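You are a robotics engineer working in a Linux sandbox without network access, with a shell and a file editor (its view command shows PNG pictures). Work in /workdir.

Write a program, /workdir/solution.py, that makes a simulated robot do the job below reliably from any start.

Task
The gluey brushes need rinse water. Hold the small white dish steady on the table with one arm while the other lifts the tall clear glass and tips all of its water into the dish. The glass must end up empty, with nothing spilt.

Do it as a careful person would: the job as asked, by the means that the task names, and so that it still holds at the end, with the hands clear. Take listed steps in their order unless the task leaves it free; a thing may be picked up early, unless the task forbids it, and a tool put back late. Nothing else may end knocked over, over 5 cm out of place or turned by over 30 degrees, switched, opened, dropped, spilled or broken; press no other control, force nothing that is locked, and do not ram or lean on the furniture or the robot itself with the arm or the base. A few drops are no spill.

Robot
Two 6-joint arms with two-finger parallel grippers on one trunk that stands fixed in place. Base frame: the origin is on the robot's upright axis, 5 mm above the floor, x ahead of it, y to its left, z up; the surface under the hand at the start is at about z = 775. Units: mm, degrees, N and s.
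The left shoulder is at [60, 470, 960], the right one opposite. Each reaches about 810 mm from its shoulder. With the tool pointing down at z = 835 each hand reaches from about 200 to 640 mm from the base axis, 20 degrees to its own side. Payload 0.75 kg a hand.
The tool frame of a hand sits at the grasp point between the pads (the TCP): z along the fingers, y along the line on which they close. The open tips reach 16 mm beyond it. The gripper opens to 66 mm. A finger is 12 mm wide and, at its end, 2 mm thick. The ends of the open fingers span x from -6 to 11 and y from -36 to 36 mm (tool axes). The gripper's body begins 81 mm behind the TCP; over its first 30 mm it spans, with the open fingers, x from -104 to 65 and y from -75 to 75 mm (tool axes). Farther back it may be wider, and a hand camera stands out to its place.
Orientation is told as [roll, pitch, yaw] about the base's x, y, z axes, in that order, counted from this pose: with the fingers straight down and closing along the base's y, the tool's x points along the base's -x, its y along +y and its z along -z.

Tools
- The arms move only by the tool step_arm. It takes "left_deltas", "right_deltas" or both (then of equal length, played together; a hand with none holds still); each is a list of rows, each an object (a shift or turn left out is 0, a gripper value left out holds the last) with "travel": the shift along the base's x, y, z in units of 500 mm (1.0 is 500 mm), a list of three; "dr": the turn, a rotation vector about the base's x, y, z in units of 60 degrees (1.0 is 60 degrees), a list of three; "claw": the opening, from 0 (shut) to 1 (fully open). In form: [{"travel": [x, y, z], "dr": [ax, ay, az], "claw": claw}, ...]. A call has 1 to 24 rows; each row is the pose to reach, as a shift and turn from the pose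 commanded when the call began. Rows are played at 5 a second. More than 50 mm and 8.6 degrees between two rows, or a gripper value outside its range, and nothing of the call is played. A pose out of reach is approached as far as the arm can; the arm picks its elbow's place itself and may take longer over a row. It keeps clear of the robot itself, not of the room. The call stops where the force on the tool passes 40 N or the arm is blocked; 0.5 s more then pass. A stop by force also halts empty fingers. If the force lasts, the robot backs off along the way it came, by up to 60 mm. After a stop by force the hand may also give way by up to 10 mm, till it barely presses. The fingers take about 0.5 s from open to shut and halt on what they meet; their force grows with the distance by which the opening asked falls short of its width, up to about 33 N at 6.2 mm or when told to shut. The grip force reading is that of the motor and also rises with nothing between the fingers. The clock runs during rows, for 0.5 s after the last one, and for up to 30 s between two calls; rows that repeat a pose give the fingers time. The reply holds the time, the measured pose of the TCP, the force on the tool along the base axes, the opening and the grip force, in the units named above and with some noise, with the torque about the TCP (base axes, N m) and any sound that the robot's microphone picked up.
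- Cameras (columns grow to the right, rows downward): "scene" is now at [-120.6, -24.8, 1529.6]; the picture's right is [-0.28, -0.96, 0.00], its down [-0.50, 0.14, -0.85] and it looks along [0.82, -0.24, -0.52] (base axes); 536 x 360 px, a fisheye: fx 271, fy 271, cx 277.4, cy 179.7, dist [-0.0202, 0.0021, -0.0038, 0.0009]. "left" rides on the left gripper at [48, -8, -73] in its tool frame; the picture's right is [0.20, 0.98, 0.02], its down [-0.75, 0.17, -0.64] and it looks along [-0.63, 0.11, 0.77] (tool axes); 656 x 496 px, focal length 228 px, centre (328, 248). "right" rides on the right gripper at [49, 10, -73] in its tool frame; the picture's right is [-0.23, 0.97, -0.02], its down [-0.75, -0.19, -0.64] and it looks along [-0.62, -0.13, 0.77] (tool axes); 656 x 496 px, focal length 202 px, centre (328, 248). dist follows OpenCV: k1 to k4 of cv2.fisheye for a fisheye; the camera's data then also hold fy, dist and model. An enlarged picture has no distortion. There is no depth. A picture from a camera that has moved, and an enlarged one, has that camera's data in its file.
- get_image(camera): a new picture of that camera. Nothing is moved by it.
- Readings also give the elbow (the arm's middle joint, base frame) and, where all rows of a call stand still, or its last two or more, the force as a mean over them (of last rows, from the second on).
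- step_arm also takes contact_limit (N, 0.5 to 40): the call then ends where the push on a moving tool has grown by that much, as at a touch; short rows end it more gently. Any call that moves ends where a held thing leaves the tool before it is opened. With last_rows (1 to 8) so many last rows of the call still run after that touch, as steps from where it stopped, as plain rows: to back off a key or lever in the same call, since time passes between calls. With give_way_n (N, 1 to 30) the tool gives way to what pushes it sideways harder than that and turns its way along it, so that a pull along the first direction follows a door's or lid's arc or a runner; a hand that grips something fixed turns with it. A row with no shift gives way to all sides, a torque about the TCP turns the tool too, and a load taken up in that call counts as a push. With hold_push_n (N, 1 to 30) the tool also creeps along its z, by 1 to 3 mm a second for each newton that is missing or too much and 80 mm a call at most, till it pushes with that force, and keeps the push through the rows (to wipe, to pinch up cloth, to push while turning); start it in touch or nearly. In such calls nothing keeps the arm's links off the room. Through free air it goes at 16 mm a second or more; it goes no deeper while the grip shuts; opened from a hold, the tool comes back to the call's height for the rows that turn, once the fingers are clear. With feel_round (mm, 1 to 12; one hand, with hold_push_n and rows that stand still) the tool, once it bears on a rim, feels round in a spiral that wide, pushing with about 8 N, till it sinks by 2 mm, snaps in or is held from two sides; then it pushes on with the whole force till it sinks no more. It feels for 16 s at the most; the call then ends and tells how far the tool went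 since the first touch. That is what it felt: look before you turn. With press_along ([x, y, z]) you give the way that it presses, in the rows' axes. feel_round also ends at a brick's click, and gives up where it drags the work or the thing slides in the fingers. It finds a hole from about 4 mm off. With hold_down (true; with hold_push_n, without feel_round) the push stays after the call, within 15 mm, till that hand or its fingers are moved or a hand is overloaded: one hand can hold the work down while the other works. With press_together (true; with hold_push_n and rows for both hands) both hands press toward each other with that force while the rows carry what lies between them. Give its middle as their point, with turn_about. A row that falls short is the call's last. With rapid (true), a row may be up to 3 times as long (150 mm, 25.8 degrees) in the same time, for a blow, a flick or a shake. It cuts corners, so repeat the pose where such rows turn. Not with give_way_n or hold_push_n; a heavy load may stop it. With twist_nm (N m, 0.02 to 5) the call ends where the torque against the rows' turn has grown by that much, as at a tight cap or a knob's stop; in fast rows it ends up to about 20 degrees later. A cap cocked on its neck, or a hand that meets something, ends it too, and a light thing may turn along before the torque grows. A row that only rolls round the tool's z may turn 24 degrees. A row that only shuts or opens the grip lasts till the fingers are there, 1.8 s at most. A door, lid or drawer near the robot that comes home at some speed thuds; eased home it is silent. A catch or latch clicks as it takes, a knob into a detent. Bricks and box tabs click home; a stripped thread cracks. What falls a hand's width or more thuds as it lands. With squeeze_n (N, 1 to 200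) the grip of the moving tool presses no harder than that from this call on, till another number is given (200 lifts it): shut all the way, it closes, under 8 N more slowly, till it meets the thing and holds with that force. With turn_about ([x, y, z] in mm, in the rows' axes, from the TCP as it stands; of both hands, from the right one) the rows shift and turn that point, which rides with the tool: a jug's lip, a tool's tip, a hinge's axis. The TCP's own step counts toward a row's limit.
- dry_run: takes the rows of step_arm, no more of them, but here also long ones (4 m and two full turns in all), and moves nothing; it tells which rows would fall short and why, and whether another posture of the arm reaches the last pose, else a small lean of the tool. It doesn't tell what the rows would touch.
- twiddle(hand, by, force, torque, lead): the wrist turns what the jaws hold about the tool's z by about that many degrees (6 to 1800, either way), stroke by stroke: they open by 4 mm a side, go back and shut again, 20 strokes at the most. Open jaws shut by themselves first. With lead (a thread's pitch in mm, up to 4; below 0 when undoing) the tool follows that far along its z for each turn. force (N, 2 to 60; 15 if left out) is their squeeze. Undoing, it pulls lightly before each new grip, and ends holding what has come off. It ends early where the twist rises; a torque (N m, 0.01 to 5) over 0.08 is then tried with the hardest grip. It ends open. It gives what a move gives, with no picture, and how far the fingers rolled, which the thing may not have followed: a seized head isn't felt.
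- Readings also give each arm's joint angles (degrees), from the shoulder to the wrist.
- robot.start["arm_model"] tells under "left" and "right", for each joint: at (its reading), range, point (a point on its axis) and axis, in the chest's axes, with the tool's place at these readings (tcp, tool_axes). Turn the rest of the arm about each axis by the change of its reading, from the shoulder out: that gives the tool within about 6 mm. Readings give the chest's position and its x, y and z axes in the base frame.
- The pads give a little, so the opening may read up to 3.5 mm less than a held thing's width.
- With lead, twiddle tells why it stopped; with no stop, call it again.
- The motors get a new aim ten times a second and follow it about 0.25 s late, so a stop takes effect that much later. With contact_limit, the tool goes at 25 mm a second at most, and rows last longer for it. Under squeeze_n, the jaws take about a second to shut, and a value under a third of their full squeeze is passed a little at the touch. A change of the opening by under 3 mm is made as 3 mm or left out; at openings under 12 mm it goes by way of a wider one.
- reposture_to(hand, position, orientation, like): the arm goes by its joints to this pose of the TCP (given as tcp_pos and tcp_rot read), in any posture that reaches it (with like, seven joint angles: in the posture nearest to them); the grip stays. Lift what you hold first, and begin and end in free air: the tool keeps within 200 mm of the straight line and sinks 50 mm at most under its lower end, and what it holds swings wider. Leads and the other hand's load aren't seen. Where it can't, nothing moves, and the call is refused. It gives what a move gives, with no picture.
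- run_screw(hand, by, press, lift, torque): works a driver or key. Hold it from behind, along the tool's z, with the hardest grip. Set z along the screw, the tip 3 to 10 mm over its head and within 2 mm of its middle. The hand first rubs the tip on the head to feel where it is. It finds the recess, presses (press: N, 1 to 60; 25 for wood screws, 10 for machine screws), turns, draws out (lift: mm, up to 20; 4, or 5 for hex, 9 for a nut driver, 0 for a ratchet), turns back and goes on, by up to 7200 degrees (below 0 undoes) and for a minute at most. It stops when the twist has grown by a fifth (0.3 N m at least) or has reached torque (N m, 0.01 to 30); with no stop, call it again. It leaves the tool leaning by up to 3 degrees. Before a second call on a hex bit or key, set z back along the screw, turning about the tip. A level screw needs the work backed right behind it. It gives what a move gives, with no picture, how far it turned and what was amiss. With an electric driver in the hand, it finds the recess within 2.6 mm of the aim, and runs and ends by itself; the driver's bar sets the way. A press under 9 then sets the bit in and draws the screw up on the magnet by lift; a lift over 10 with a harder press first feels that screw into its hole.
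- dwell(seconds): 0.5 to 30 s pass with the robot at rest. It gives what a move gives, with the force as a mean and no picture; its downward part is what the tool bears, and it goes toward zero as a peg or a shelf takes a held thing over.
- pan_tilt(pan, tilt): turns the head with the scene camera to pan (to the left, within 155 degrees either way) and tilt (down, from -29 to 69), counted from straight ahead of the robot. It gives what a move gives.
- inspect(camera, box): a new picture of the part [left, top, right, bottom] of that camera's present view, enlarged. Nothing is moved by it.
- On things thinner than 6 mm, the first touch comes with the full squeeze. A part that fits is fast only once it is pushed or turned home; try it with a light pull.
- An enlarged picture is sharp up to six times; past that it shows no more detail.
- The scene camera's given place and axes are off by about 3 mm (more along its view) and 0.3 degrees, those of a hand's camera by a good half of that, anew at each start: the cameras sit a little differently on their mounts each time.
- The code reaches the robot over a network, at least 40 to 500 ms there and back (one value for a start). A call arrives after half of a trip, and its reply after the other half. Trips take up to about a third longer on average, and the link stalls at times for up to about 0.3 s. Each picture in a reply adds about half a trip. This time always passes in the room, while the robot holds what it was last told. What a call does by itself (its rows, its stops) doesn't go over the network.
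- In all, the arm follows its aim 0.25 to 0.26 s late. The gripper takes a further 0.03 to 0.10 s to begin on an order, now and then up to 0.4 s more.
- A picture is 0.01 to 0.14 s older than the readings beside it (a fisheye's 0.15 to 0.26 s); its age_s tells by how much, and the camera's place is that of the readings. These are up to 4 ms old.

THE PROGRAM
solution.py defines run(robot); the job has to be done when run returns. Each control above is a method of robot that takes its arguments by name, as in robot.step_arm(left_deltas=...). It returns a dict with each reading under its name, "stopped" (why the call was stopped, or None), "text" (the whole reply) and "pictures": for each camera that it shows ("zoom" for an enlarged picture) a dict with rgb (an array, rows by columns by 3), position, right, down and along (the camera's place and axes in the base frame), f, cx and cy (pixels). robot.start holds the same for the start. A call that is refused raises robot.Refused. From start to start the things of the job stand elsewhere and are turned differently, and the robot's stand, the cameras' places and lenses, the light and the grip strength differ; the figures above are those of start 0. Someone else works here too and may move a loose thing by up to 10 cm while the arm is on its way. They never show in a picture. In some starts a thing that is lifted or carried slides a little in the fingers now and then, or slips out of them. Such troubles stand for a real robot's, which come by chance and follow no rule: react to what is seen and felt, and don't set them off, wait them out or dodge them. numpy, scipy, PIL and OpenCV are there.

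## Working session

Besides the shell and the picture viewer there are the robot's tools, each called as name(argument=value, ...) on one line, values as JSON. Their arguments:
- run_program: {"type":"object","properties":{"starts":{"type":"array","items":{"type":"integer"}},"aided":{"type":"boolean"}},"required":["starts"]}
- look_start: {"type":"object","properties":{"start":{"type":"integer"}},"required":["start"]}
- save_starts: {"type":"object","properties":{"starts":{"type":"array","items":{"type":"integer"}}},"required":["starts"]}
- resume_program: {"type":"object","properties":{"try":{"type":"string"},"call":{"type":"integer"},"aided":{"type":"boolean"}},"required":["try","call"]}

Start 0 reads:
time: 0.0
left_tcp_pos: [262.3, 123.1, 1086.6]
left_tcp_rot: [0.5, 0.4, -0.1]
left_ft_force: [0.8, 0.3, 0.2]
left_ft_torque: [0.02, -0.01, -0.02]
left_opening: 65.9
left_gripper_force: 0.0
left_joint angles: [59.7, 9.2, 0.0, 73.2, 0.2, 98.3, 59.6]
left_elbow: [114.1, 378.0, 1247.0]
right_tcp_pos: [325.6, -139.0, 1049.1]
right_tcp_rot: [-0.5, 0.5, 0.1]
right_ft_force: [-1.2, -0.3, 0.4]
right_ft_torque: [0.0, 0.0, 0.02]
right_opening: 65.9
right_gripper_force: 0.2
right_joint angles: [51.2, 13.3, 0.0, 74.7, 0.1, 92.7, 51.1]
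right_elbow: [139.9, -370.9, 1238.0]
chest position: [0.0, -0.0, 960.0]
chest axes: [[1.0, 0.0, 0.0], [0.0, 1.0, 0.0], [0.0, 0.0, 1.0]]
head pan, tilt: [-16.0, 31.3]
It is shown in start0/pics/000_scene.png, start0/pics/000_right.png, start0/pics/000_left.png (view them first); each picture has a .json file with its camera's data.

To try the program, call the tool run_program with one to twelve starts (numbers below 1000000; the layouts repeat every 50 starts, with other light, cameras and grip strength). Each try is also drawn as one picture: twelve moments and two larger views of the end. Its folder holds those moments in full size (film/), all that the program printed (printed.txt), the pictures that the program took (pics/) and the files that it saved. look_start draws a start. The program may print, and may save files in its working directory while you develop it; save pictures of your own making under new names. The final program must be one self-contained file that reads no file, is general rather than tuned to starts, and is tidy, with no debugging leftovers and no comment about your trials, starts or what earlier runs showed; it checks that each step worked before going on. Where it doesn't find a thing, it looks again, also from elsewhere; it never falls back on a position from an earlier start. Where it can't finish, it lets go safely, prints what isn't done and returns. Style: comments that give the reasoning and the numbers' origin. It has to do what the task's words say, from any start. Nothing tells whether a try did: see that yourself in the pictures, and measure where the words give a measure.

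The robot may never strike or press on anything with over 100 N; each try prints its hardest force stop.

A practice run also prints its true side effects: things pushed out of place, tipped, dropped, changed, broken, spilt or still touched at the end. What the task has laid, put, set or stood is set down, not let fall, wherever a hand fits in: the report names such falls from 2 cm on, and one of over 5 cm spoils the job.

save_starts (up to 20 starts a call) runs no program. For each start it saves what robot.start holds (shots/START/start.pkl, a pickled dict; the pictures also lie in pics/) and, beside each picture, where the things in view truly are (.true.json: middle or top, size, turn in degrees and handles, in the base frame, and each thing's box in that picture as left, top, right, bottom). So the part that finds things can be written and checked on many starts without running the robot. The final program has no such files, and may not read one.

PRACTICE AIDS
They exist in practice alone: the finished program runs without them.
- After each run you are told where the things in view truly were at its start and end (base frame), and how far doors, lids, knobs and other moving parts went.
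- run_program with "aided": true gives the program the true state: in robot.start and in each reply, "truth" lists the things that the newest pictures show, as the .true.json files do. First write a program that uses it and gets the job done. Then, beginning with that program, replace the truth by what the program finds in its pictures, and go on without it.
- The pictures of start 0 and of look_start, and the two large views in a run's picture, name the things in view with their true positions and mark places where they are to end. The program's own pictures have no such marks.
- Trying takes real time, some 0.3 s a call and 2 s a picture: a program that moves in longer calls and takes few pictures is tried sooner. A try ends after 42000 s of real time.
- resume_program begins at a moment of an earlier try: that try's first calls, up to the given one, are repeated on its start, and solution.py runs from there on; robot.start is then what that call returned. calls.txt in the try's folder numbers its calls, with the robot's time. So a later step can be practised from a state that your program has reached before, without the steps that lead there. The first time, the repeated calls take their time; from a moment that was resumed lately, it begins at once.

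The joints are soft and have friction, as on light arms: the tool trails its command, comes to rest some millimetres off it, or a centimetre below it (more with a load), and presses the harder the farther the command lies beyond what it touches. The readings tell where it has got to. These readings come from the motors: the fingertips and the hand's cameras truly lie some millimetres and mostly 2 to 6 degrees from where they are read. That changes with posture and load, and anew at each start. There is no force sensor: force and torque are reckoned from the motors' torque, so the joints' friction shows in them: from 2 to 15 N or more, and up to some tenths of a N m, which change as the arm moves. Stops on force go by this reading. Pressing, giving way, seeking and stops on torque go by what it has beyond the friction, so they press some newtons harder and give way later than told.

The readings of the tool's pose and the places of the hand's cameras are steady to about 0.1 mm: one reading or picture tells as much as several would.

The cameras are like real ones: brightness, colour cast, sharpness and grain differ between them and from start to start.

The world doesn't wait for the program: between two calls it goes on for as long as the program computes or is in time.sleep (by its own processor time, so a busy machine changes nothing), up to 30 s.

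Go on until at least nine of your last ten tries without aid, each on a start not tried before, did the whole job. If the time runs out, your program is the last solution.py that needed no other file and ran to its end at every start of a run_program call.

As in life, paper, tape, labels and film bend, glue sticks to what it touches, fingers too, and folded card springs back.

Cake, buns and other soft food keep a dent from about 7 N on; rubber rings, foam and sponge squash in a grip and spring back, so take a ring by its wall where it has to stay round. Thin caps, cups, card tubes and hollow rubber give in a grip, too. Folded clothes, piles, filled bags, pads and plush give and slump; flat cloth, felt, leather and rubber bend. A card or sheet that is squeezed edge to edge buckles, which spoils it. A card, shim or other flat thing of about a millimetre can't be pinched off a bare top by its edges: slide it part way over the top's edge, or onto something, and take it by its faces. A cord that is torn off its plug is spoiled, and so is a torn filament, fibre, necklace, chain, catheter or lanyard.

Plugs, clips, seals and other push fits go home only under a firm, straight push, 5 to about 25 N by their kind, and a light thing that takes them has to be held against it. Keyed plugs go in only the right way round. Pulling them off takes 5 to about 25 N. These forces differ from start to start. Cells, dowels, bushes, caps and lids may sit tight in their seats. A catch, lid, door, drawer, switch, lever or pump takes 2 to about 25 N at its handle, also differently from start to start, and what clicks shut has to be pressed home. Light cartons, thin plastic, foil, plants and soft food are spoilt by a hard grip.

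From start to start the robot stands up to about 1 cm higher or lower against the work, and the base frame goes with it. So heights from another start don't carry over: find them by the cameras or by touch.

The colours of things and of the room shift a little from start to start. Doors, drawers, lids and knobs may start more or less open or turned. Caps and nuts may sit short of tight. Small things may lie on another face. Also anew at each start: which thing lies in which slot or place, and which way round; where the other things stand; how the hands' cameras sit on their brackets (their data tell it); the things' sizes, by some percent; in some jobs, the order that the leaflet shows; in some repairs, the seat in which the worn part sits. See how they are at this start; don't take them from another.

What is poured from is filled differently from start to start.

```bash
cd /workdir && ls -laR . | head -50 && cat start0/pics/*.json; nproc; free -g; python3 -V; python3 -c "import cv2, numpy, scipy; print(cv2.__version__, numpy.__version__, scipy.__version__)"
```

```text
.:
total 16
drwxr-xr-x  4 agent agent 4096 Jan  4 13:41 .
drwxr-xr-x 22 root  root  4096 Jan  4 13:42 ..
drwxr-xr-x  2 agent agent 4096 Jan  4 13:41 pics
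drwxr-xr-x  3 agent agent 4096 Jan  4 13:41 start0

./pics:
total 8
drwxr-xr-x 2 agent agent 4096 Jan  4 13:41 .
drwxr-xr-x 4 agent agent 4096 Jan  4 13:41 ..

./start0:
total 12
drwxr-xr-x 3 agent agent 4096 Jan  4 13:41 .
drwxr-xr-x 4 agent agent 4096 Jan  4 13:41 ..
drwxr-xr-x 2 agent agent 4096 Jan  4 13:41 pics

./start0/pics:
total 1148
drwxr-xr-x 2 agent agent   4096 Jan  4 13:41 .
drwxr-xr-x 3 agent agent   4096 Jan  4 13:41 ..
-rw-r--r-- 1 agent agent    195 Jan  1  1970 000_left.json
-rw-r--r-- 1 agent agent 436699 Jan  1  1970 000_left.png
-rw-r--r-- 1 agent agent    197 Jan  1  1970 000_right.json
-rw-r--r-- 1 agent agent 435832 Jan  1  1970 000_right.png
-rw-r--r-- 1 agent agent    274 Jan  1  1970 000_scene.json
-rw-r--r-- 1 agent agent 275950 Jan  1  1970 000_scene.png
{"position": [213.1, 113.4, 1160.2], "right": [-0.2017, 0.9794, -0.0134], "down": [0.751, 0.1634, 0.6397], "along": [0.6288, 0.119, -0.7684], "f": 227.6, "cx": 328.0, "cy": 248.0, "age_s": 0.042}{"position": [276.6, -128.7, 1121.8], "right": [0.2297, 0.9732, 0.0116], "down": [0.7509, -0.1848, 0.634], "along": [0.6192, -0.1369, -0.7732], "f": 201.8, "cx": 328.0, "cy": 248.0, "age_s": 0.025}{"position": [-120.6, -24.8, 1529.6], "right": [-0.2758, -0.9612, 0.0], "down": [-0.4999, 0.1434, -0.8541], "along": [0.821, -0.2355, -0.5201], "f": 271.0, "cx": 277.4, "cy": 179.7, "fy": 271.0, "dist": [-0.0202, 0.0021, -0.0038, 0.0009], "model": "fisheye", "age_s": 0.213}2
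               total        used        free      shared  buff/cache   available
Mem:               3           0           3           0           0           3
Swap:              0           0           0
Python 3.13.15
4.12.0 2.3.5 1.16.1
```

View /workdir/start0/pics/000_scene.png

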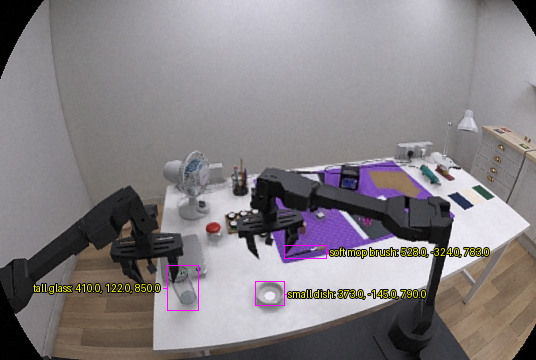

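View /workdir/start0/pics/000_right.png

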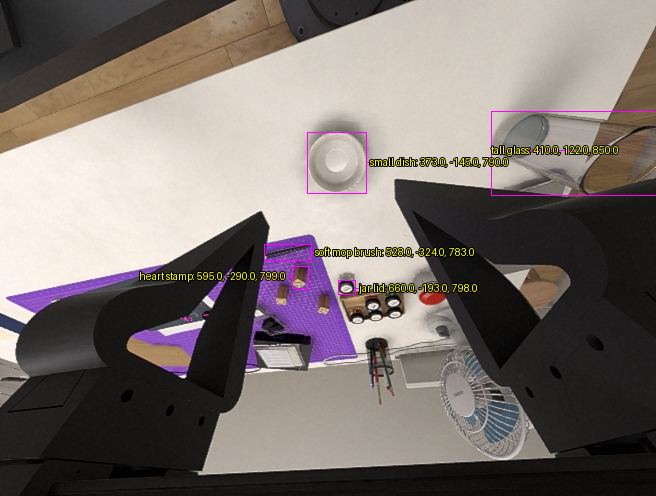

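View /workdir/start0/pics/000_left.png

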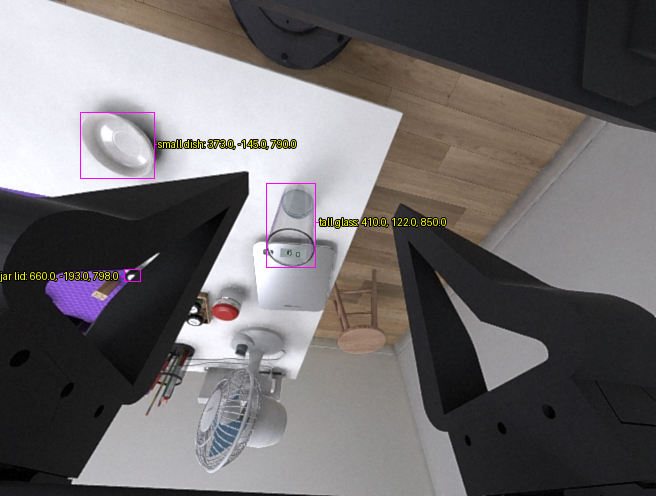

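save_starts(starts=[0,1,2,3,4,5,6,7,8,9,10,11,12,13,14,15,16,17,18,19])

```text
shots/0: start.pkl, pics/000_scene.true.json, pics/000_right.true.json, pics/000_left.true.json
shots/1: start.pkl, pics/000_scene.true.json, pics/000_right.true.json, pics/000_left.true.json
shots/2: start.pkl, pics/000_scene.true.json, pics/000_right.true.json, pics/000_left.true.json
shots/3: start.pkl, pics/000_scene.true.json, pics/000_right.true.json, pics/000_left.true.json
shots/4: start.pkl, pics/000_scene.true.json, pics/000_right.true.json, pics/000_left.true.json
shots/5: start.pkl, pics/000_scene.true.json, pics/000_right.true.json, pics/000_left.true.json
shots/6: start.pkl, pics/000_scene.true.json, pics/000_right.true.json, pics/000_left.true.json
shots/7: start.pkl, pics/000_scene.true.json, pics/000_right.true.json, pics/000_left.true.json
shots/8: start.pkl, pics/000_scene.true.json, pics/000_right.true.json, pics/000_left.true.json
shots/9: start.pkl, pics/000_scene.true.json, pics/000_right.true.json, pics/000_left.true.json
shots/10: start.pkl, pics/000_scene.true.json, pics/000_right.true.json, pics/000_left.true.json
shots/11: start.pkl, pics/000_scene.true.json, pics/000_right.true.json, pics/000_left.true.json
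shots/12: start.pkl, pics/000_scene.true.json, pics/000_right.true.json, pics/000_left.true.json
shots/13: start.pkl, pics/000_scene.true.json, pics/000_right.true.json, pics/000_left.true.json
shots/14: start.pkl, pics/000_scene.true.json, pics/000_right.true.json, pics/000_left.true.json
shots/15: start.pkl, pics/000_scene.true.json, pics/000_right.true.json, pics/000_left.true.json
shots/16: start.pkl, pics/000_scene.true.json, pics/000_right.true.json, pics/000_left.true.json
shots/17: start.pkl, pics/000_scene.true.json, pics/000_right.true.json, pics/000_left.true.json
shots/18: start.pkl, pics/000_scene.true.json, pics/000_right.true.json, pics/000_left.true.json
shots/19: start.pkl, pics/000_scene.true.json, pics/000_right.true.json, pics/000_left.true.json
```

```bash
cd /workdir && ls -R shots/0 && cat shots/0/pics/*.true.json && python3 -c "
import pickle, numpy as np
d=pickle.load(open('shots/0/start.pkl','rb'))
for k,v in d.items():
    if k=='pictures':
        for c,p in v.items():
            print(c,{a:(b.shape if hasattr(b,'shape') and b.ndim>1 else b) for a,b in p.items()})
    else: print(k,':',v)
"
```

```text
shots/0:
pics
start.pkl

shots/0/pics:
000_left.json
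000_left.png
000_left.true.json
000_right.json
000_right.png
000_right.true.json
000_scene.json
000_scene.png
000_scene.true.json
{"time_s": 0.0, "things": [{"name": "tall glass", "centre": [410.0, 122.0, 850.0], "size": [64.0, 62.0, 150.0], "yaw": -63.0, "tilt": 0, "foot_top_z": [775.0, 925.0], "box": [266, 183, 315, 267]}, {"name": "small dish", "centre": [373.0, -145.0, 790.0], "size": [90.0, 88.0, 29.0], "yaw": 79.0, "tilt": 0, "foot_top_z": [775.0, 804.0], "box": [80, 112, 154, 178]}, {"name": "soft mop brush", "centre": [528.0, -324.0, 783.0], "size": [15.0, 28.0, 166.0], "yaw": -170.0, "tilt": 89, "foot_top_z": [771.0, 795.0]}, {"name": "heart stamp", "centre": [595.0, -290.0, 799.0], "size": [24.0, 24.0, 45.0], "yaw": -149.0, "tilt": 0, "foot_top_z": [777.0, 822.0]}, {"name": "jar lid", "centre": [660.0, -193.0, 798.0], "size": [42.0, 42.0, 11.0], "yaw": -65.0, "tilt": 0, "foot_top_z": [793.0, 804.0], "box": [124, 269, 140, 281]}]}{"time_s": 0.0, "things": [{"name": "tall glass", "centre": [410.0, 122.0, 850.0], "size": [64.0, 62.0, 150.0], "yaw": -63.0, "tilt": 0, "foot_top_z": [775.0, 925.0], "box": [491, 111, 656, 195]}, {"name": "small dish", "centre": [373.0, -145.0, 790.0], "size": [90.0, 88.0, 29.0], "yaw": 79.0, "tilt": 0, "foot_top_z": [775.0, 804.0], "box": [307, 132, 366, 193]}, {"name": "soft mop brush", "centre": [528.0, -324.0, 783.0], "size": [15.0, 28.0, 166.0], "yaw": -170.0, "tilt": 89, "foot_top_z": [771.0, 795.0], "box": [264, 244, 311, 260]}, {"name": "heart stamp", "centre": [595.0, -290.0, 799.0], "size": [24.0, 24.0, 45.0], "yaw": -149.0, "tilt": 0, "foot_top_z": [777.0, 822.0], "box": [292, 266, 308, 288]}, {"name": "jar lid", "centre": [660.0, -193.0, 798.0], "size": [42.0, 42.0, 11.0], "yaw": -65.0, "tilt": 0, "foot_top_z": [793.0, 804.0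], "box": [338, 280, 355, 294]}]}{"time_s": 0.0, "things": [{"name": "tall glass", "centre": [410.0, 122.0, 850.0], "size": [64.0, 62.0, 150.0], "yaw": -63.0, "tilt": 0, "foot_top_z": [775.0, 925.0], "box": [167, 265, 198, 310]}, {"name": "small dish", "centre": [373.0, -145.0, 790.0], "size": [90.0, 88.0, 29.0], "yaw": 79.0, "tilt": 0, "foot_top_z": [775.0, 804.0], "box": [255, 281, 284, 305]}, {"name": "soft mop brush", "centre": [528.0, -324.0, 783.0], "size": [15.0, 28.0, 166.0], "yaw": -170.0, "tilt": 89, "foot_top_z": [771.0, 795.0], "box": [284, 245, 326, 258]}, {"name": "heart stamp", "centre": [595.0, -290.0, 799.0], "size": [24.0, 24.0, 45.0], "yaw": -149.0, "tilt": 0, "foot_top_z": [777.0, 822.0]}, {"name": "jar lid", "centre": [660.0, -193.0, 798.0], "size": [42.0, 42.0, 11.0], "yaw": -65.0, "tilt": 0, "foot_top_z": [793.0, 804.0]}]}stopped : None
text : time: 0.0
left_tcp_pos: [262.3, 123.1, 1086.6]
left_tcp_rot: [0.5, 0.4, -0.1]
left_ft_force: [0.8, 0.3, 0.2]
left_ft_torque: [0.02, -0.01, -0.02]
left_opening: 65.9
left_gripper_force: 0.0
left_joint angles: [59.7, 9.2, 0.0, 73.2, 0.2, 98.3, 59.6]
left_elbow: [114.1, 378.0, 1247.0]
right_tcp_pos: [325.6, -139.0, 1049.1]
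right_tcp_rot: [-0.5, 0.5, 0.1]
right_ft_force: [-1.2, -0.3, 0.4]
right_ft_torque: [0.0, 0.0, 0.02]
right_opening: 65.9
right_gripper_force: 0.2
right_joint angles: [51.2, 13.3, 0.0, 74.7, 0.1, 92.7, 51.1]
right_elbow: [139.9, -370.9, 1238.0]
chest position: [0.0, -0.0, 960.0]
chest axes: [[1.0, 0.0, 0.0], [0.0, 1.0, 0.0], [0.0, 0.0, 1.0]]
head pan, tilt: [-16.0, 31.3]
time : 0.0
left_tcp_pos : [262.3, 123.1, 1086.6]
left_tcp_rot : [0.5, 0.4, -0.1]
left_ft_force : [0.8, 0.3, 0.2]
left_ft_torque : [0.02, -0.01, -0.02]
left_opening : 65.9
left_gripper_force : 0.0
left_joint angles : [59.7, 9.2, 0.0, 73.2, 0.2, 98.3, 59.6]
left_elbow : [114.1, 378.0, 1247.0]
right_tcp_pos : [325.6, -139.0, 1049.1]
right_tcp_rot : [-0.5, 0.5, 0.1]
right_ft_force : [-1.2, -0.3, 0.4]
right_ft_torque : [0.0, 0.0, 0.02]
right_opening : 65.9
right_gripper_force : 0.2
right_joint angles : [51.2, 13.3, 0.0, 74.7, 0.1, 92.7, 51.1]
right_elbow : [139.9, -370.9, 1238.0]
chest position : [0.0, -0.0, 960.0]
chest axes : [[1.0, 0.0, 0.0], [0.0, 1.0, 0.0], [0.0, 0.0, 1.0]]
head pan, tilt : [-16.0, 31.3]
scene {'position': array([-120.6,  -24.8, 1529.6]), 'right': array([-0.2758, -0.9612,  0.    ]), 'down': array([-0.4999,  0.1434, -0.8541]), 'along': array([ 0.821 , -0.2355, -0.5201]), 'f': 271.0, 'cx': 277.4, 'cy': 179.7, 'fy': 271.0, 'dist': array([-0.0202,  0.0021, -0.0038,  0.0009]), 'model': 'fisheye', 'age_s': 0.213, 'rgb': (360, 536, 3)}
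right {'position': array([ 276.6, -128.7, 1121.8]), 'right': array([0.2297, 0.9732, 0.0116]), 'down': array([ 0.7509, -0.1848,  0.634 ]), 'along': array([ 0.6192, -0.1369, -0.7732]), 'f': 201.8, 'cx': 328.0, 'cy': 248.0, 'age_s': 0.025, 'rgb': (496, 656, 3)}
left {'position': array([ 213.1,  113.4, 1160.2]), 'right': array([-0.2017,  0.9794, -0.0134]), 'down': array([0.751 , 0.1634, 0.6397]), 'along': array([ 0.6288,  0.119 , -0.7684]), 'f': 227.6, 'cx': 328.0, 'cy': 248.0, 'age_s': 0.042, 'rgb': (496, 656, 3)}
arm_model : {'left': {'at': [59.67, 9.19, 0.01, 73.2, 0.16, 98.31, 59.58], 'range': [[-175.0, 175.0], [-104.0, 70.0], [0.0, 0.0], [2.0, 178.0], [-175.0, 175.0], [-105.0, 126.0], [-175.0, 175.0]], 'point': [[60.0, 470.0, -48.1], [60.0, 470.0, 0.0], [60.0, 470.0, 0.0], [113.9, 377.9, 286.6], [214.0, 206.8, 313.2], [264.0, 121.3, 326.4], [263.1, 122.2, 221.7]], 'axis': [[0.0, 0.0, -1.0], [0.8632, 0.5049, 0.0], [0.0, 0.0, 0.0], [0.8632, 0.5049, 0.0], [-0.5005, 0.8556, -0.1325], [0.8633, 0.5046, -0.0027], [0.0084, -0.0091, 0.9999]], 'slides': [False, False, False, False, False, False, False], 'tcp': [262.4, 123.1, 126.7], 'tool_axes': [[-1.0, 0.0011, 0.0076], [0.0012, 1.0, 0.0091], [-0.0076, 0.0091, -0.9999]]}, 'right': {'at': [51.23, 13.33, 0.0, 74.67, 0.09, 92.71, 51.06], 'range': [[-175.0, 175.0], [-104.0, 70.0], [0.0, 0.0], [2.0, 178.0], [-175.0, 175.0], [-105.0, 126.0], [-175.0, 175.0]], 'point': [[60.0, -470.0, -48.0], [60.0, -470.0, 0.0], [60.0, -470.0, 0.0], [139.6, -370.9, 278.2], [264.8, -215.1, 285.2], [327.3, -137.1, 288.7], [326.4, -138.0, 183.9]], 'axis': [[0.0, 0.0, 1.0], [-0.7797, 0.6262, 0.0], [0.0, 0.0, 0.0], [-0.7797, 0.6262, 0.0], [0.6258, 0.7792, 0.035], [-0.7797, 0.6262, 0.0015], [-0.0089, -0.0087, -0.9999]], 'slides': [False, False, False, False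, False, False, False], 'tcp': [325.6, -138.9, 89.0], 'tool_axes': [[-1.0, -0.0023, 0.0082], [-0.0023, 1.0, -0.0087], [-0.0081, -0.0087, -0.9999]]}}
```

save_starts(starts=[20,21,22,23,24,25,26,27,28,29,30,31,32,33,34,35,36,37,38,39])

```text
shots/20: start.pkl, pics/000_scene.true.json, pics/000_right.true.json, pics/000_left.true.json
shots/21: start.pkl, pics/000_scene.true.json, pics/000_right.true.json, pics/000_left.true.json
shots/22: start.pkl, pics/000_scene.true.json, pics/000_right.true.json, pics/000_left.true.json
shots/23: start.pkl, pics/000_scene.true.json, pics/000_right.true.json, pics/000_left.true.json
shots/24: start.pkl, pics/000_scene.true.json, pics/000_right.true.json, pics/000_left.true.json
shots/25: start.pkl, pics/000_scene.true.json, pics/000_right.true.json, pics/000_left.true.json
shots/26: start.pkl, pics/000_scene.true.json, pics/000_right.true.json, pics/000_left.true.json
shots/27: start.pkl, pics/000_scene.true.json, pics/000_right.true.json, pics/000_left.true.json
shots/28: start.pkl, pics/000_scene.true.json, pics/000_right.true.json, pics/000_left.true.json
shots/29: start.pkl, pics/000_scene.true.json, pics/000_right.true.json, pics/000_left.true.json
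shots/30: start.pkl, pics/000_scene.true.json, pics/000_right.true.json, pics/000_left.true.json
shots/31: start.pkl, pics/000_scene.true.json, pics/000_right.true.json, pics/000_left.true.json
shots/32: start.pkl, pics/000_scene.true.json, pics/000_right.true.json, pics/000_left.true.json
shots/33: start.pkl, pics/000_scene.true.json, pics/000_right.true.json, pics/000_left.true.json
shots/34: start.pkl, pics/000_scene.true.json, pics/000_right.true.json, pics/000_left.true.json
shots/35: start.pkl, pics/000_scene.true.json, pics/000_right.true.json, pics/000_left.true.json
shots/36: start.pkl, pics/000_scene.true.json, pics/000_right.true.json, pics/000_left.true.json
shots/37: start.pkl, pics/000_scene.true.json, pics/000_right.true.json, pics/000_left.true.json
shots/38: start.pkl, pics/000_scene.true.json, pics/000_right.true.json, pics/000_left.true.json
shots/39: start.pkl, pics/000_scene.true.json, pics/000_right.true.json, pics/000_left.true.json
```

```bash
cd /workdir && mkdir -p dev && cat > dev/summ.py <<'E'
import pickle, json, numpy as np, glob, os
for s in sorted(int(x) for x in os.listdir('shots')):
    d=pickle.load(open(f'shots/{s}/start.pkl','rb'))
    t=json.load(open(f'shots/{s}/pics/000_scene.true.json'))['things']
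    T={x['name']:x for x in t}
    g=T['tall glass'];b=T['small dish']
    print(s,'G',g['centre'],g['size'],g['foot_top_z'],'D',b['centre'],b['size'],b['foot_top_z'],'L',d['left_tcp_pos'],'R',d['right_tcp_pos'],d['head pan, tilt'],[round(d['pictures'][c]['f']) for c in ('scene','left','right')], len(t))
E
python3 dev/summ.py
```

```text
0 G [410.0, 122.0, 850.0] [64.0, 62.0, 150.0] [775.0, 925.0] D [373.0, -145.0, 790.0] [90.0, 88.0, 29.0] [775.0, 804.0] L [262.3, 123.1, 1086.6] R [325.6, -139.0, 1049.1] [-16.0, 31.3] [271, 228, 202] 5
1 G [443.0, 172.0, 847.0] [64.0, 62.0, 150.0] [772.0, 922.0] D [428.0, -126.0, 787.0] [90.0, 88.0, 29.0] [772.0, 802.0] L [268.3, 110.8, 1068.0] R [331.1, -126.8, 1045.5] [-25.7, 66.3] [239, 243, 250] 4
2 G [394.0, 107.0, 857.0] [64.0, 62.0, 150.0] [782.0, 932.0] D [444.0, -87.0, 797.0] [90.0, 88.0, 29.0] [782.0, 812.0] L [265.2, 118.0, 1086.7] R [321.0, -149.6, 1056.3] [-19.9, 65.0] [261, 243, 238] 4
3 G [467.0, 55.0, 856.0] [64.0, 62.0, 150.0] [781.0, 931.0] D [375.0, -135.0, 796.0] [90.0, 88.0, 29.0] [781.0, 811.0] L [349.4, 691.5, 1045.4] R [350.4, -229.4, 1082.9] [-23.6, 45.5] [260, 204, 236] 6
4 G [471.0, 42.0, 862.0] [64.0, 62.0, 150.0] [787.0, 937.0] D [316.0, -139.0, 802.0] [90.0, 88.0, 29.0] [787.0, 816.0] L [355.8, 683.7, 1048.7] R [302.2, -184.9, 1086.1] [-1.8, 37.4] [255, 220, 213] 4
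5 G [383.0, 96.0, 861.0] [64.0, 62.0, 150.0] [786.0, 936.0] D [428.0, -181.0, 801.0] [90.0, 88.0, 29.0] [786.0, 815.0] L [282.0, 68.4, 1058.6] R [357.6, -217.3, 1060.1] [-25.2, 59.0] [264, 203, 236] 7
6 G [246.0, 110.0, 857.0] [64.0, 62.0, 150.0] [782.0, 932.0] D [431.0, -52.0, 796.0] [90.0, 88.0, 29.0] [782.0, 811.0] L [362.2, 209.3, 1055.6] R [275.9, -89.8, 1054.9] [8.0, 39.2] [255, 203, 204] 9
7 G [314.0, 123.0, 856.0] [64.0, 62.0, 150.0] [781.0, 931.0] D [460.0, -37.0, 796.0] [90.0, 88.0, 29.0] [781.0, 810.0] L [359.8, 213.6, 1054.6] R [333.4, -119.8, 1054.0] [-27.4, 67.8] [266, 230, 208] 11
8 G [390.0, 51.0, 849.0] [64.0, 62.0, 150.0] [774.0, 924.0] D [431.0, -83.0, 788.0] [90.0, 88.0, 29.0] [774.0, 803.0] L [267.0, 115.1, 1075.8] R [330.5, -125.2, 1047.0] [6.4, 68.8] [255, 250, 208] 3
9 G [406.0, 122.0, 855.0] [64.0, 62.0, 150.0] [780.0, 930.0] D [419.0, -155.0, 795.0] [90.0, 88.0, 29.0] [780.0, 810.0] L [326.6, 136.1, 1053.5] R [312.9, -166.3, 1054.3] [-20.0, 42.4] [259, 246, 207] 10
10 G [285.0, 96.0, 854.0] [64.0, 62.0, 150.0] [779.0, 929.0] D [424.0, -199.0, 794.0] [90.0, 88.0, 29.0] [779.0, 808.0] L [335.8, 113.2, 1051.6] R [374.2, -251.2, 1076.4] [-18.4, 66.4] [251, 235, 199] 11
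11 G [334.0, 189.0, 849.0] [64.0, 62.0, 150.0] [774.0, 924.0] D [366.0, -121.0, 788.0] [90.0, 88.0, 29.0] [774.0, 803.0] L [305.4, 180.2, 1083.3] R [279.6, -76.7, 1046.9] [30.7, 40.9] [250, 228, 212] 6
12 G [468.0, 49.0, 856.0] [64.0, 62.0, 150.0] [781.0, 931.0] D [357.0, -3.0, 795.0] [90.0, 88.0, 29.0] [781.0, 810.0] L [309.3, 172.3, 1054.7] R [278.0, -81.6, 1054.0] [35.5, 68.8] [243, 206, 219] 9
13 G [477.0, 159.0, 863.0] [64.0, 62.0, 150.0] [788.0, 938.0] D [443.0, -111.0, 802.0] [90.0, 88.0, 29.0] [788.0, 817.0] L [313.7, 731.5, 1049.8] R [279.6, -77.2, 1060.4] [13.8, 46.5] [252, 209, 243] 3
14 G [305.0, 90.0, 850.0] [64.0, 62.0, 150.0] [775.0, 925.0] D [453.0, -75.0, 789.0] [90.0, 88.0, 29.0] [775.0, 804.0] L [262.8, 123.8, 1080.6] R [322.2, -147.0, 1047.9] [-28.3, 41.4] [245, 228, 233] 7
15 G [459.0, 172.0, 862.0] [64.0, 62.0, 150.0] [787.0, 937.0] D [342.0, -4.0, 802.0] [90.0, 88.0, 29.0] [787.0, 816.0] L [359.6, 215.0, 1061.3] R [288.4, -29.6, 1059.3] [-3.7, 50.5] [260, 212, 245] 8
16 G [413.0, 225.0, 863.0] [64.0, 62.0, 150.0] [788.0, 938.0] D [345.0, -260.0, 803.0] [90.0, 88.0, 29.0] [788.0, 817.0] L [278.4, 82.7, 1083.1] R [304.4, -181.6, 1115.4] [18.8, 68.8] [276, 246, 224] 4
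17 G [388.0, 96.0, 851.0] [64.0, 62.0, 150.0] [776.0, 926.0] D [355.0, -112.0, 790.0] [90.0, 88.0, 29.0] [776.0, 805.0] L [325.9, 139.4, 1049.4] R [328.0, -134.0, 1049.8] [-26.2, 68.8] [242, 234, 226] 11
18 G [397.0, 137.0, 864.0] [64.0, 62.0, 150.0] [789.0, 939.0] D [458.0, -267.0, 804.0] [90.0, 88.0, 29.0] [789.0, 819.0] L [280.0, 78.3, 1091.5] R [315.0, -161.7, 1062.2] [1.2, 68.8] [257, 236, 228] 8
19 G [261.0, 276.0, 857.0] [64.0, 62.0, 150.0] [782.0, 932.0] D [406.0, 71.0, 797.0] [90.0, 88.0, 29.0] [782.0, 812.0] L [257.1, 380.6, 1146.8] R [395.2, -469.3, 1036.2] [-8.4, 55.3] [262, 210, 232] 11
20 G [323.0, 156.0, 859.0] [64.0, 62.0, 150.0] [784.0, 934.0] D [332.0, -134.0, 799.0] [90.0, 88.0, 29.0] [784.0, 814.0] L [321.2, 149.4, 1058.3] R [274.2, -94.2, 1057.3] [25.4, 54.0] [261, 210, 224] 7
21 G [383.0, 203.0, 859.0] [64.0, 62.0, 150.0] [784.0, 934.0] D [349.0, -109.0, 798.0] [90.0, 88.0, 29.0] [784.0, 813.0] L [321.0, 151.4, 1058.0] R [284.7, -59.8, 1056.8] [6.7, 68.8] [279, 235, 228] 6
22 G [281.0, 18.0, 859.0] [64.0, 62.0, 150.0] [784.0, 934.0] D [358.0, -183.0, 799.0] [90.0, 88.0, 29.0] [784.0, 814.0] L [289.3, 15.0, 1056.7] R [368.4, -347.6, 1124.0] [-37.5, 68.8] [248, 200, 238] 8
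23 G [437.0, 77.0, 852.0] [64.0, 62.0, 150.0] [777.0, 927.0] D [376.0, -66.0, 792.0] [90.0, 88.0, 29.0] [777.0, 806.0] L [365.5, 204.6, 1051.1] R [330.8, -127.1, 1050.8] [5.3, 38.6] [251, 229, 246] 11
24 G [471.0, 298.0, 862.0] [64.0, 62.0, 150.0] [787.0, 937.0] D [430.0, -105.0, 802.0] [90.0, 88.0, 29.0] [787.0, 816.0] L [334.9, 251.8, 1061.6] R [284.7, -55.2, 1079.1] [-9.6, 36.5] [269, 225, 213] 6
25 G [450.0, 103.0, 854.0] [64.0, 62.0, 150.0] [779.0, 929.0] D [425.0, -197.0, 793.0] [90.0, 88.0, 29.0] [779.0, 808.0] L [328.7, 131.7, 1051.7] R [293.2, -199.5, 1114.4] [14.4, 68.8] [257, 213, 208] 8
26 G [307.0, 181.0, 852.0] [64.0, 62.0, 150.0] [777.0, 927.0] D [391.0, -187.0, 792.0] [90.0, 88.0, 29.0] [777.0, 807.0] L [274.3, 96.4, 1108.8] R [309.7, -172.0, 1080.1] [21.0, 68.8] [252, 227, 242] 6
27 G [396.0, 222.0, 857.0] [64.0, 62.0, 150.0] [782.0, 932.0] D [445.0, -172.0, 796.0] [90.0, 88.0, 29.0] [782.0, 811.0] L [314.3, 164.4, 1055.0] R [271.8, -101.9, 1078.5] [21.9, 37.2] [270, 205, 212] 6
28 G [324.0, 248.0, 847.0] [64.0, 62.0, 150.0] [772.0, 922.0] D [514.0, 41.0, 787.0] [90.0, 88.0, 29.0] [772.0, 802.0] L [319.1, 331.6, 1131.4] R [289.8, -9.7, 1044.7] [-5.0, 35.0] [242, 242, 231] 5
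29 G [393.0, 153.0, 860.0] [64.0, 62.0, 150.0] [785.0, 935.0] D [474.0, -250.0, 800.0] [90.0, 88.0, 29.0] [785.0, 814.0] L [274.3, 96.3, 1090.6] R [314.7, -163.1, 1058.7] [23.9, 62.2] [270, 199, 250] 4
30 G [347.0, 116.0, 853.0] [64.0, 62.0, 150.0] [778.0, 928.0] D [442.0, -157.0, 793.0] [90.0, 88.0, 29.0] [778.0, 808.0] L [275.9, 89.9, 1051.9] R [304.0, -181.3, 1109.7] [24.7, 68.8] [248, 239, 242] 4
31 G [420.0, 205.0, 851.0] [64.0, 62.0, 150.0] [776.0, 926.0] D [422.0, -64.0, 791.0] [90.0, 88.0, 29.0] [776.0, 806.0] L [312.5, 167.9, 1049.8] R [281.5, -68.4, 1049.0] [-9.9, 42.2] [244, 241, 204] 5
32 G [316.0, 121.0, 855.0] [64.0, 62.0, 150.0] [780.0, 930.0] D [292.0, -207.0, 795.0] [90.0, 88.0, 29.0] [780.0, 810.0] L [285.2, 55.6, 1086.5] R [308.6, -174.6, 1101.8] [-15.6, 35.2] [274, 205, 236] 5
33 G [354.0, 94.0, 860.0] [64.0, 62.0, 150.0] [785.0, 935.0] D [381.0, -185.0, 800.0] [90.0, 88.0, 29.0] [785.0, 814.0] L [282.5, 68.0, 1057.4] R [312.4, -166.4, 1058.5] [-14.3, 33.5] [263, 239, 201] 4
34 G [438.0, 104.0, 846.0] [64.0, 62.0, 150.0] [771.0, 921.0] D [318.0, -117.0, 786.0] [90.0, 88.0, 29.0] [771.0, 801.0] L [260.7, 128.3, 1078.5] R [335.4, -114.0, 1044.3] [18.9, 59.5] [274, 226, 243] 6
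35 G [350.0, 83.0, 852.0] [64.0, 62.0, 150.0] [777.0, 927.0] D [469.0, -87.0, 791.0] [90.0, 88.0, 29.0] [777.0, 806.0] L [335.6, 116.5, 1049.9] R [331.1, -124.5, 1049.5] [-0.1, 59.6] [256, 230, 235] 8
36 G [346.0, 235.0, 851.0] [64.0, 62.0, 150.0] [776.0, 926.0] D [399.0, 50.0, 791.0] [90.0, 88.0, 29.0] [776.0, 806.0] L [271.9, 227.2, 1160.4] R [288.8, -29.9, 1048.0] [12.1, 46.9] [263, 227, 228] 6
37 G [393.0, 104.0, 863.0] [64.0, 62.0, 150.0] [788.0, 938.0] D [375.0, -192.0, 803.0] [90.0, 88.0, 29.0] [788.0, 818.0] L [278.5, 82.7, 1062.5] R [315.2, -161.3, 1062.6] [-9.7, 37.5] [238, 202, 229] 5
38 G [527.0, -14.0, 857.0] [64.0, 62.0, 150.0] [782.0, 932.0] D [367.0, 23.0, 797.0] [90.0, 88.0, 29.0] [782.0, 811.0] L [265.9, 117.3, 1110.9] R [333.0, -119.6, 1054.8] [-9.9, 37.0] [253, 199, 202] 4
39 G [375.0, 261.0, 852.0] [64.0, 62.0, 150.0] [777.0, 927.0] D [341.0, -31.0, 792.0] [90.0, 88.0, 29.0] [777.0, 807.0] L [269.8, 230.6, 1162.8] R [284.9, -53.1, 1049.2] [26.7, 62.5] [253, 230, 209] 6
```

```bash
cd /workdir && cat > dev/mont.py <<'E'
import sys, cv2, numpy as np
def mont(files, cols, out, scale=1.0, labels=None):
    ims=[cv2.imread(f) if isinstance(f,str) else f for f in files]
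    h=max(i.shape[0] for i in ims); w=max(i.shape[1] for i in ims)
    rows=(len(ims)+cols-1)//cols
    M=np.zeros((rows*h,cols*w,3),np.uint8)
    for k,i in enumerate(ims):
        i=i.copy()
        if labels: cv2.putText(i,str(labels[k]),(5,22),0,0.7,(0,255,255),2)
        M[k//cols*h:k//cols*h+i.shape[0],k%cols*w:k%cols*w+i.shape[1]]=i
    if scale!=1: M=cv2.resize(M,None,fx=scale,fy=scale,interpolation=cv2.INTER_AREA)
    cv2.imwrite(out,M)
if __name__=='__main__':
    out=sys.argv[1]; cols=int(sys.argv[2]); sc=float(sys.argv[3]); fs=sys.argv[4:]
    mont(fs,cols,out,sc,[f.split('/')[-1][:-4] if 'shots' not in f else f.split('/')[1] for f in fs])
E
python3 dev/mont.py dev/m1.png 4 1 $(for i in $(seq 0 15); do echo shots/$i/pics/000_scene.png; done)
python3 dev/mont.py dev/m2.png 4 1 $(for i in $(seq 16 31); do echo shots/$i/pics/000_scene.png; done)
python3 dev/mont.py dev/m3.png 4 1 $(for i in $(seq 32 39); do echo shots/$i/pics/000_scene.png; done)
```

```text
(no output)
```

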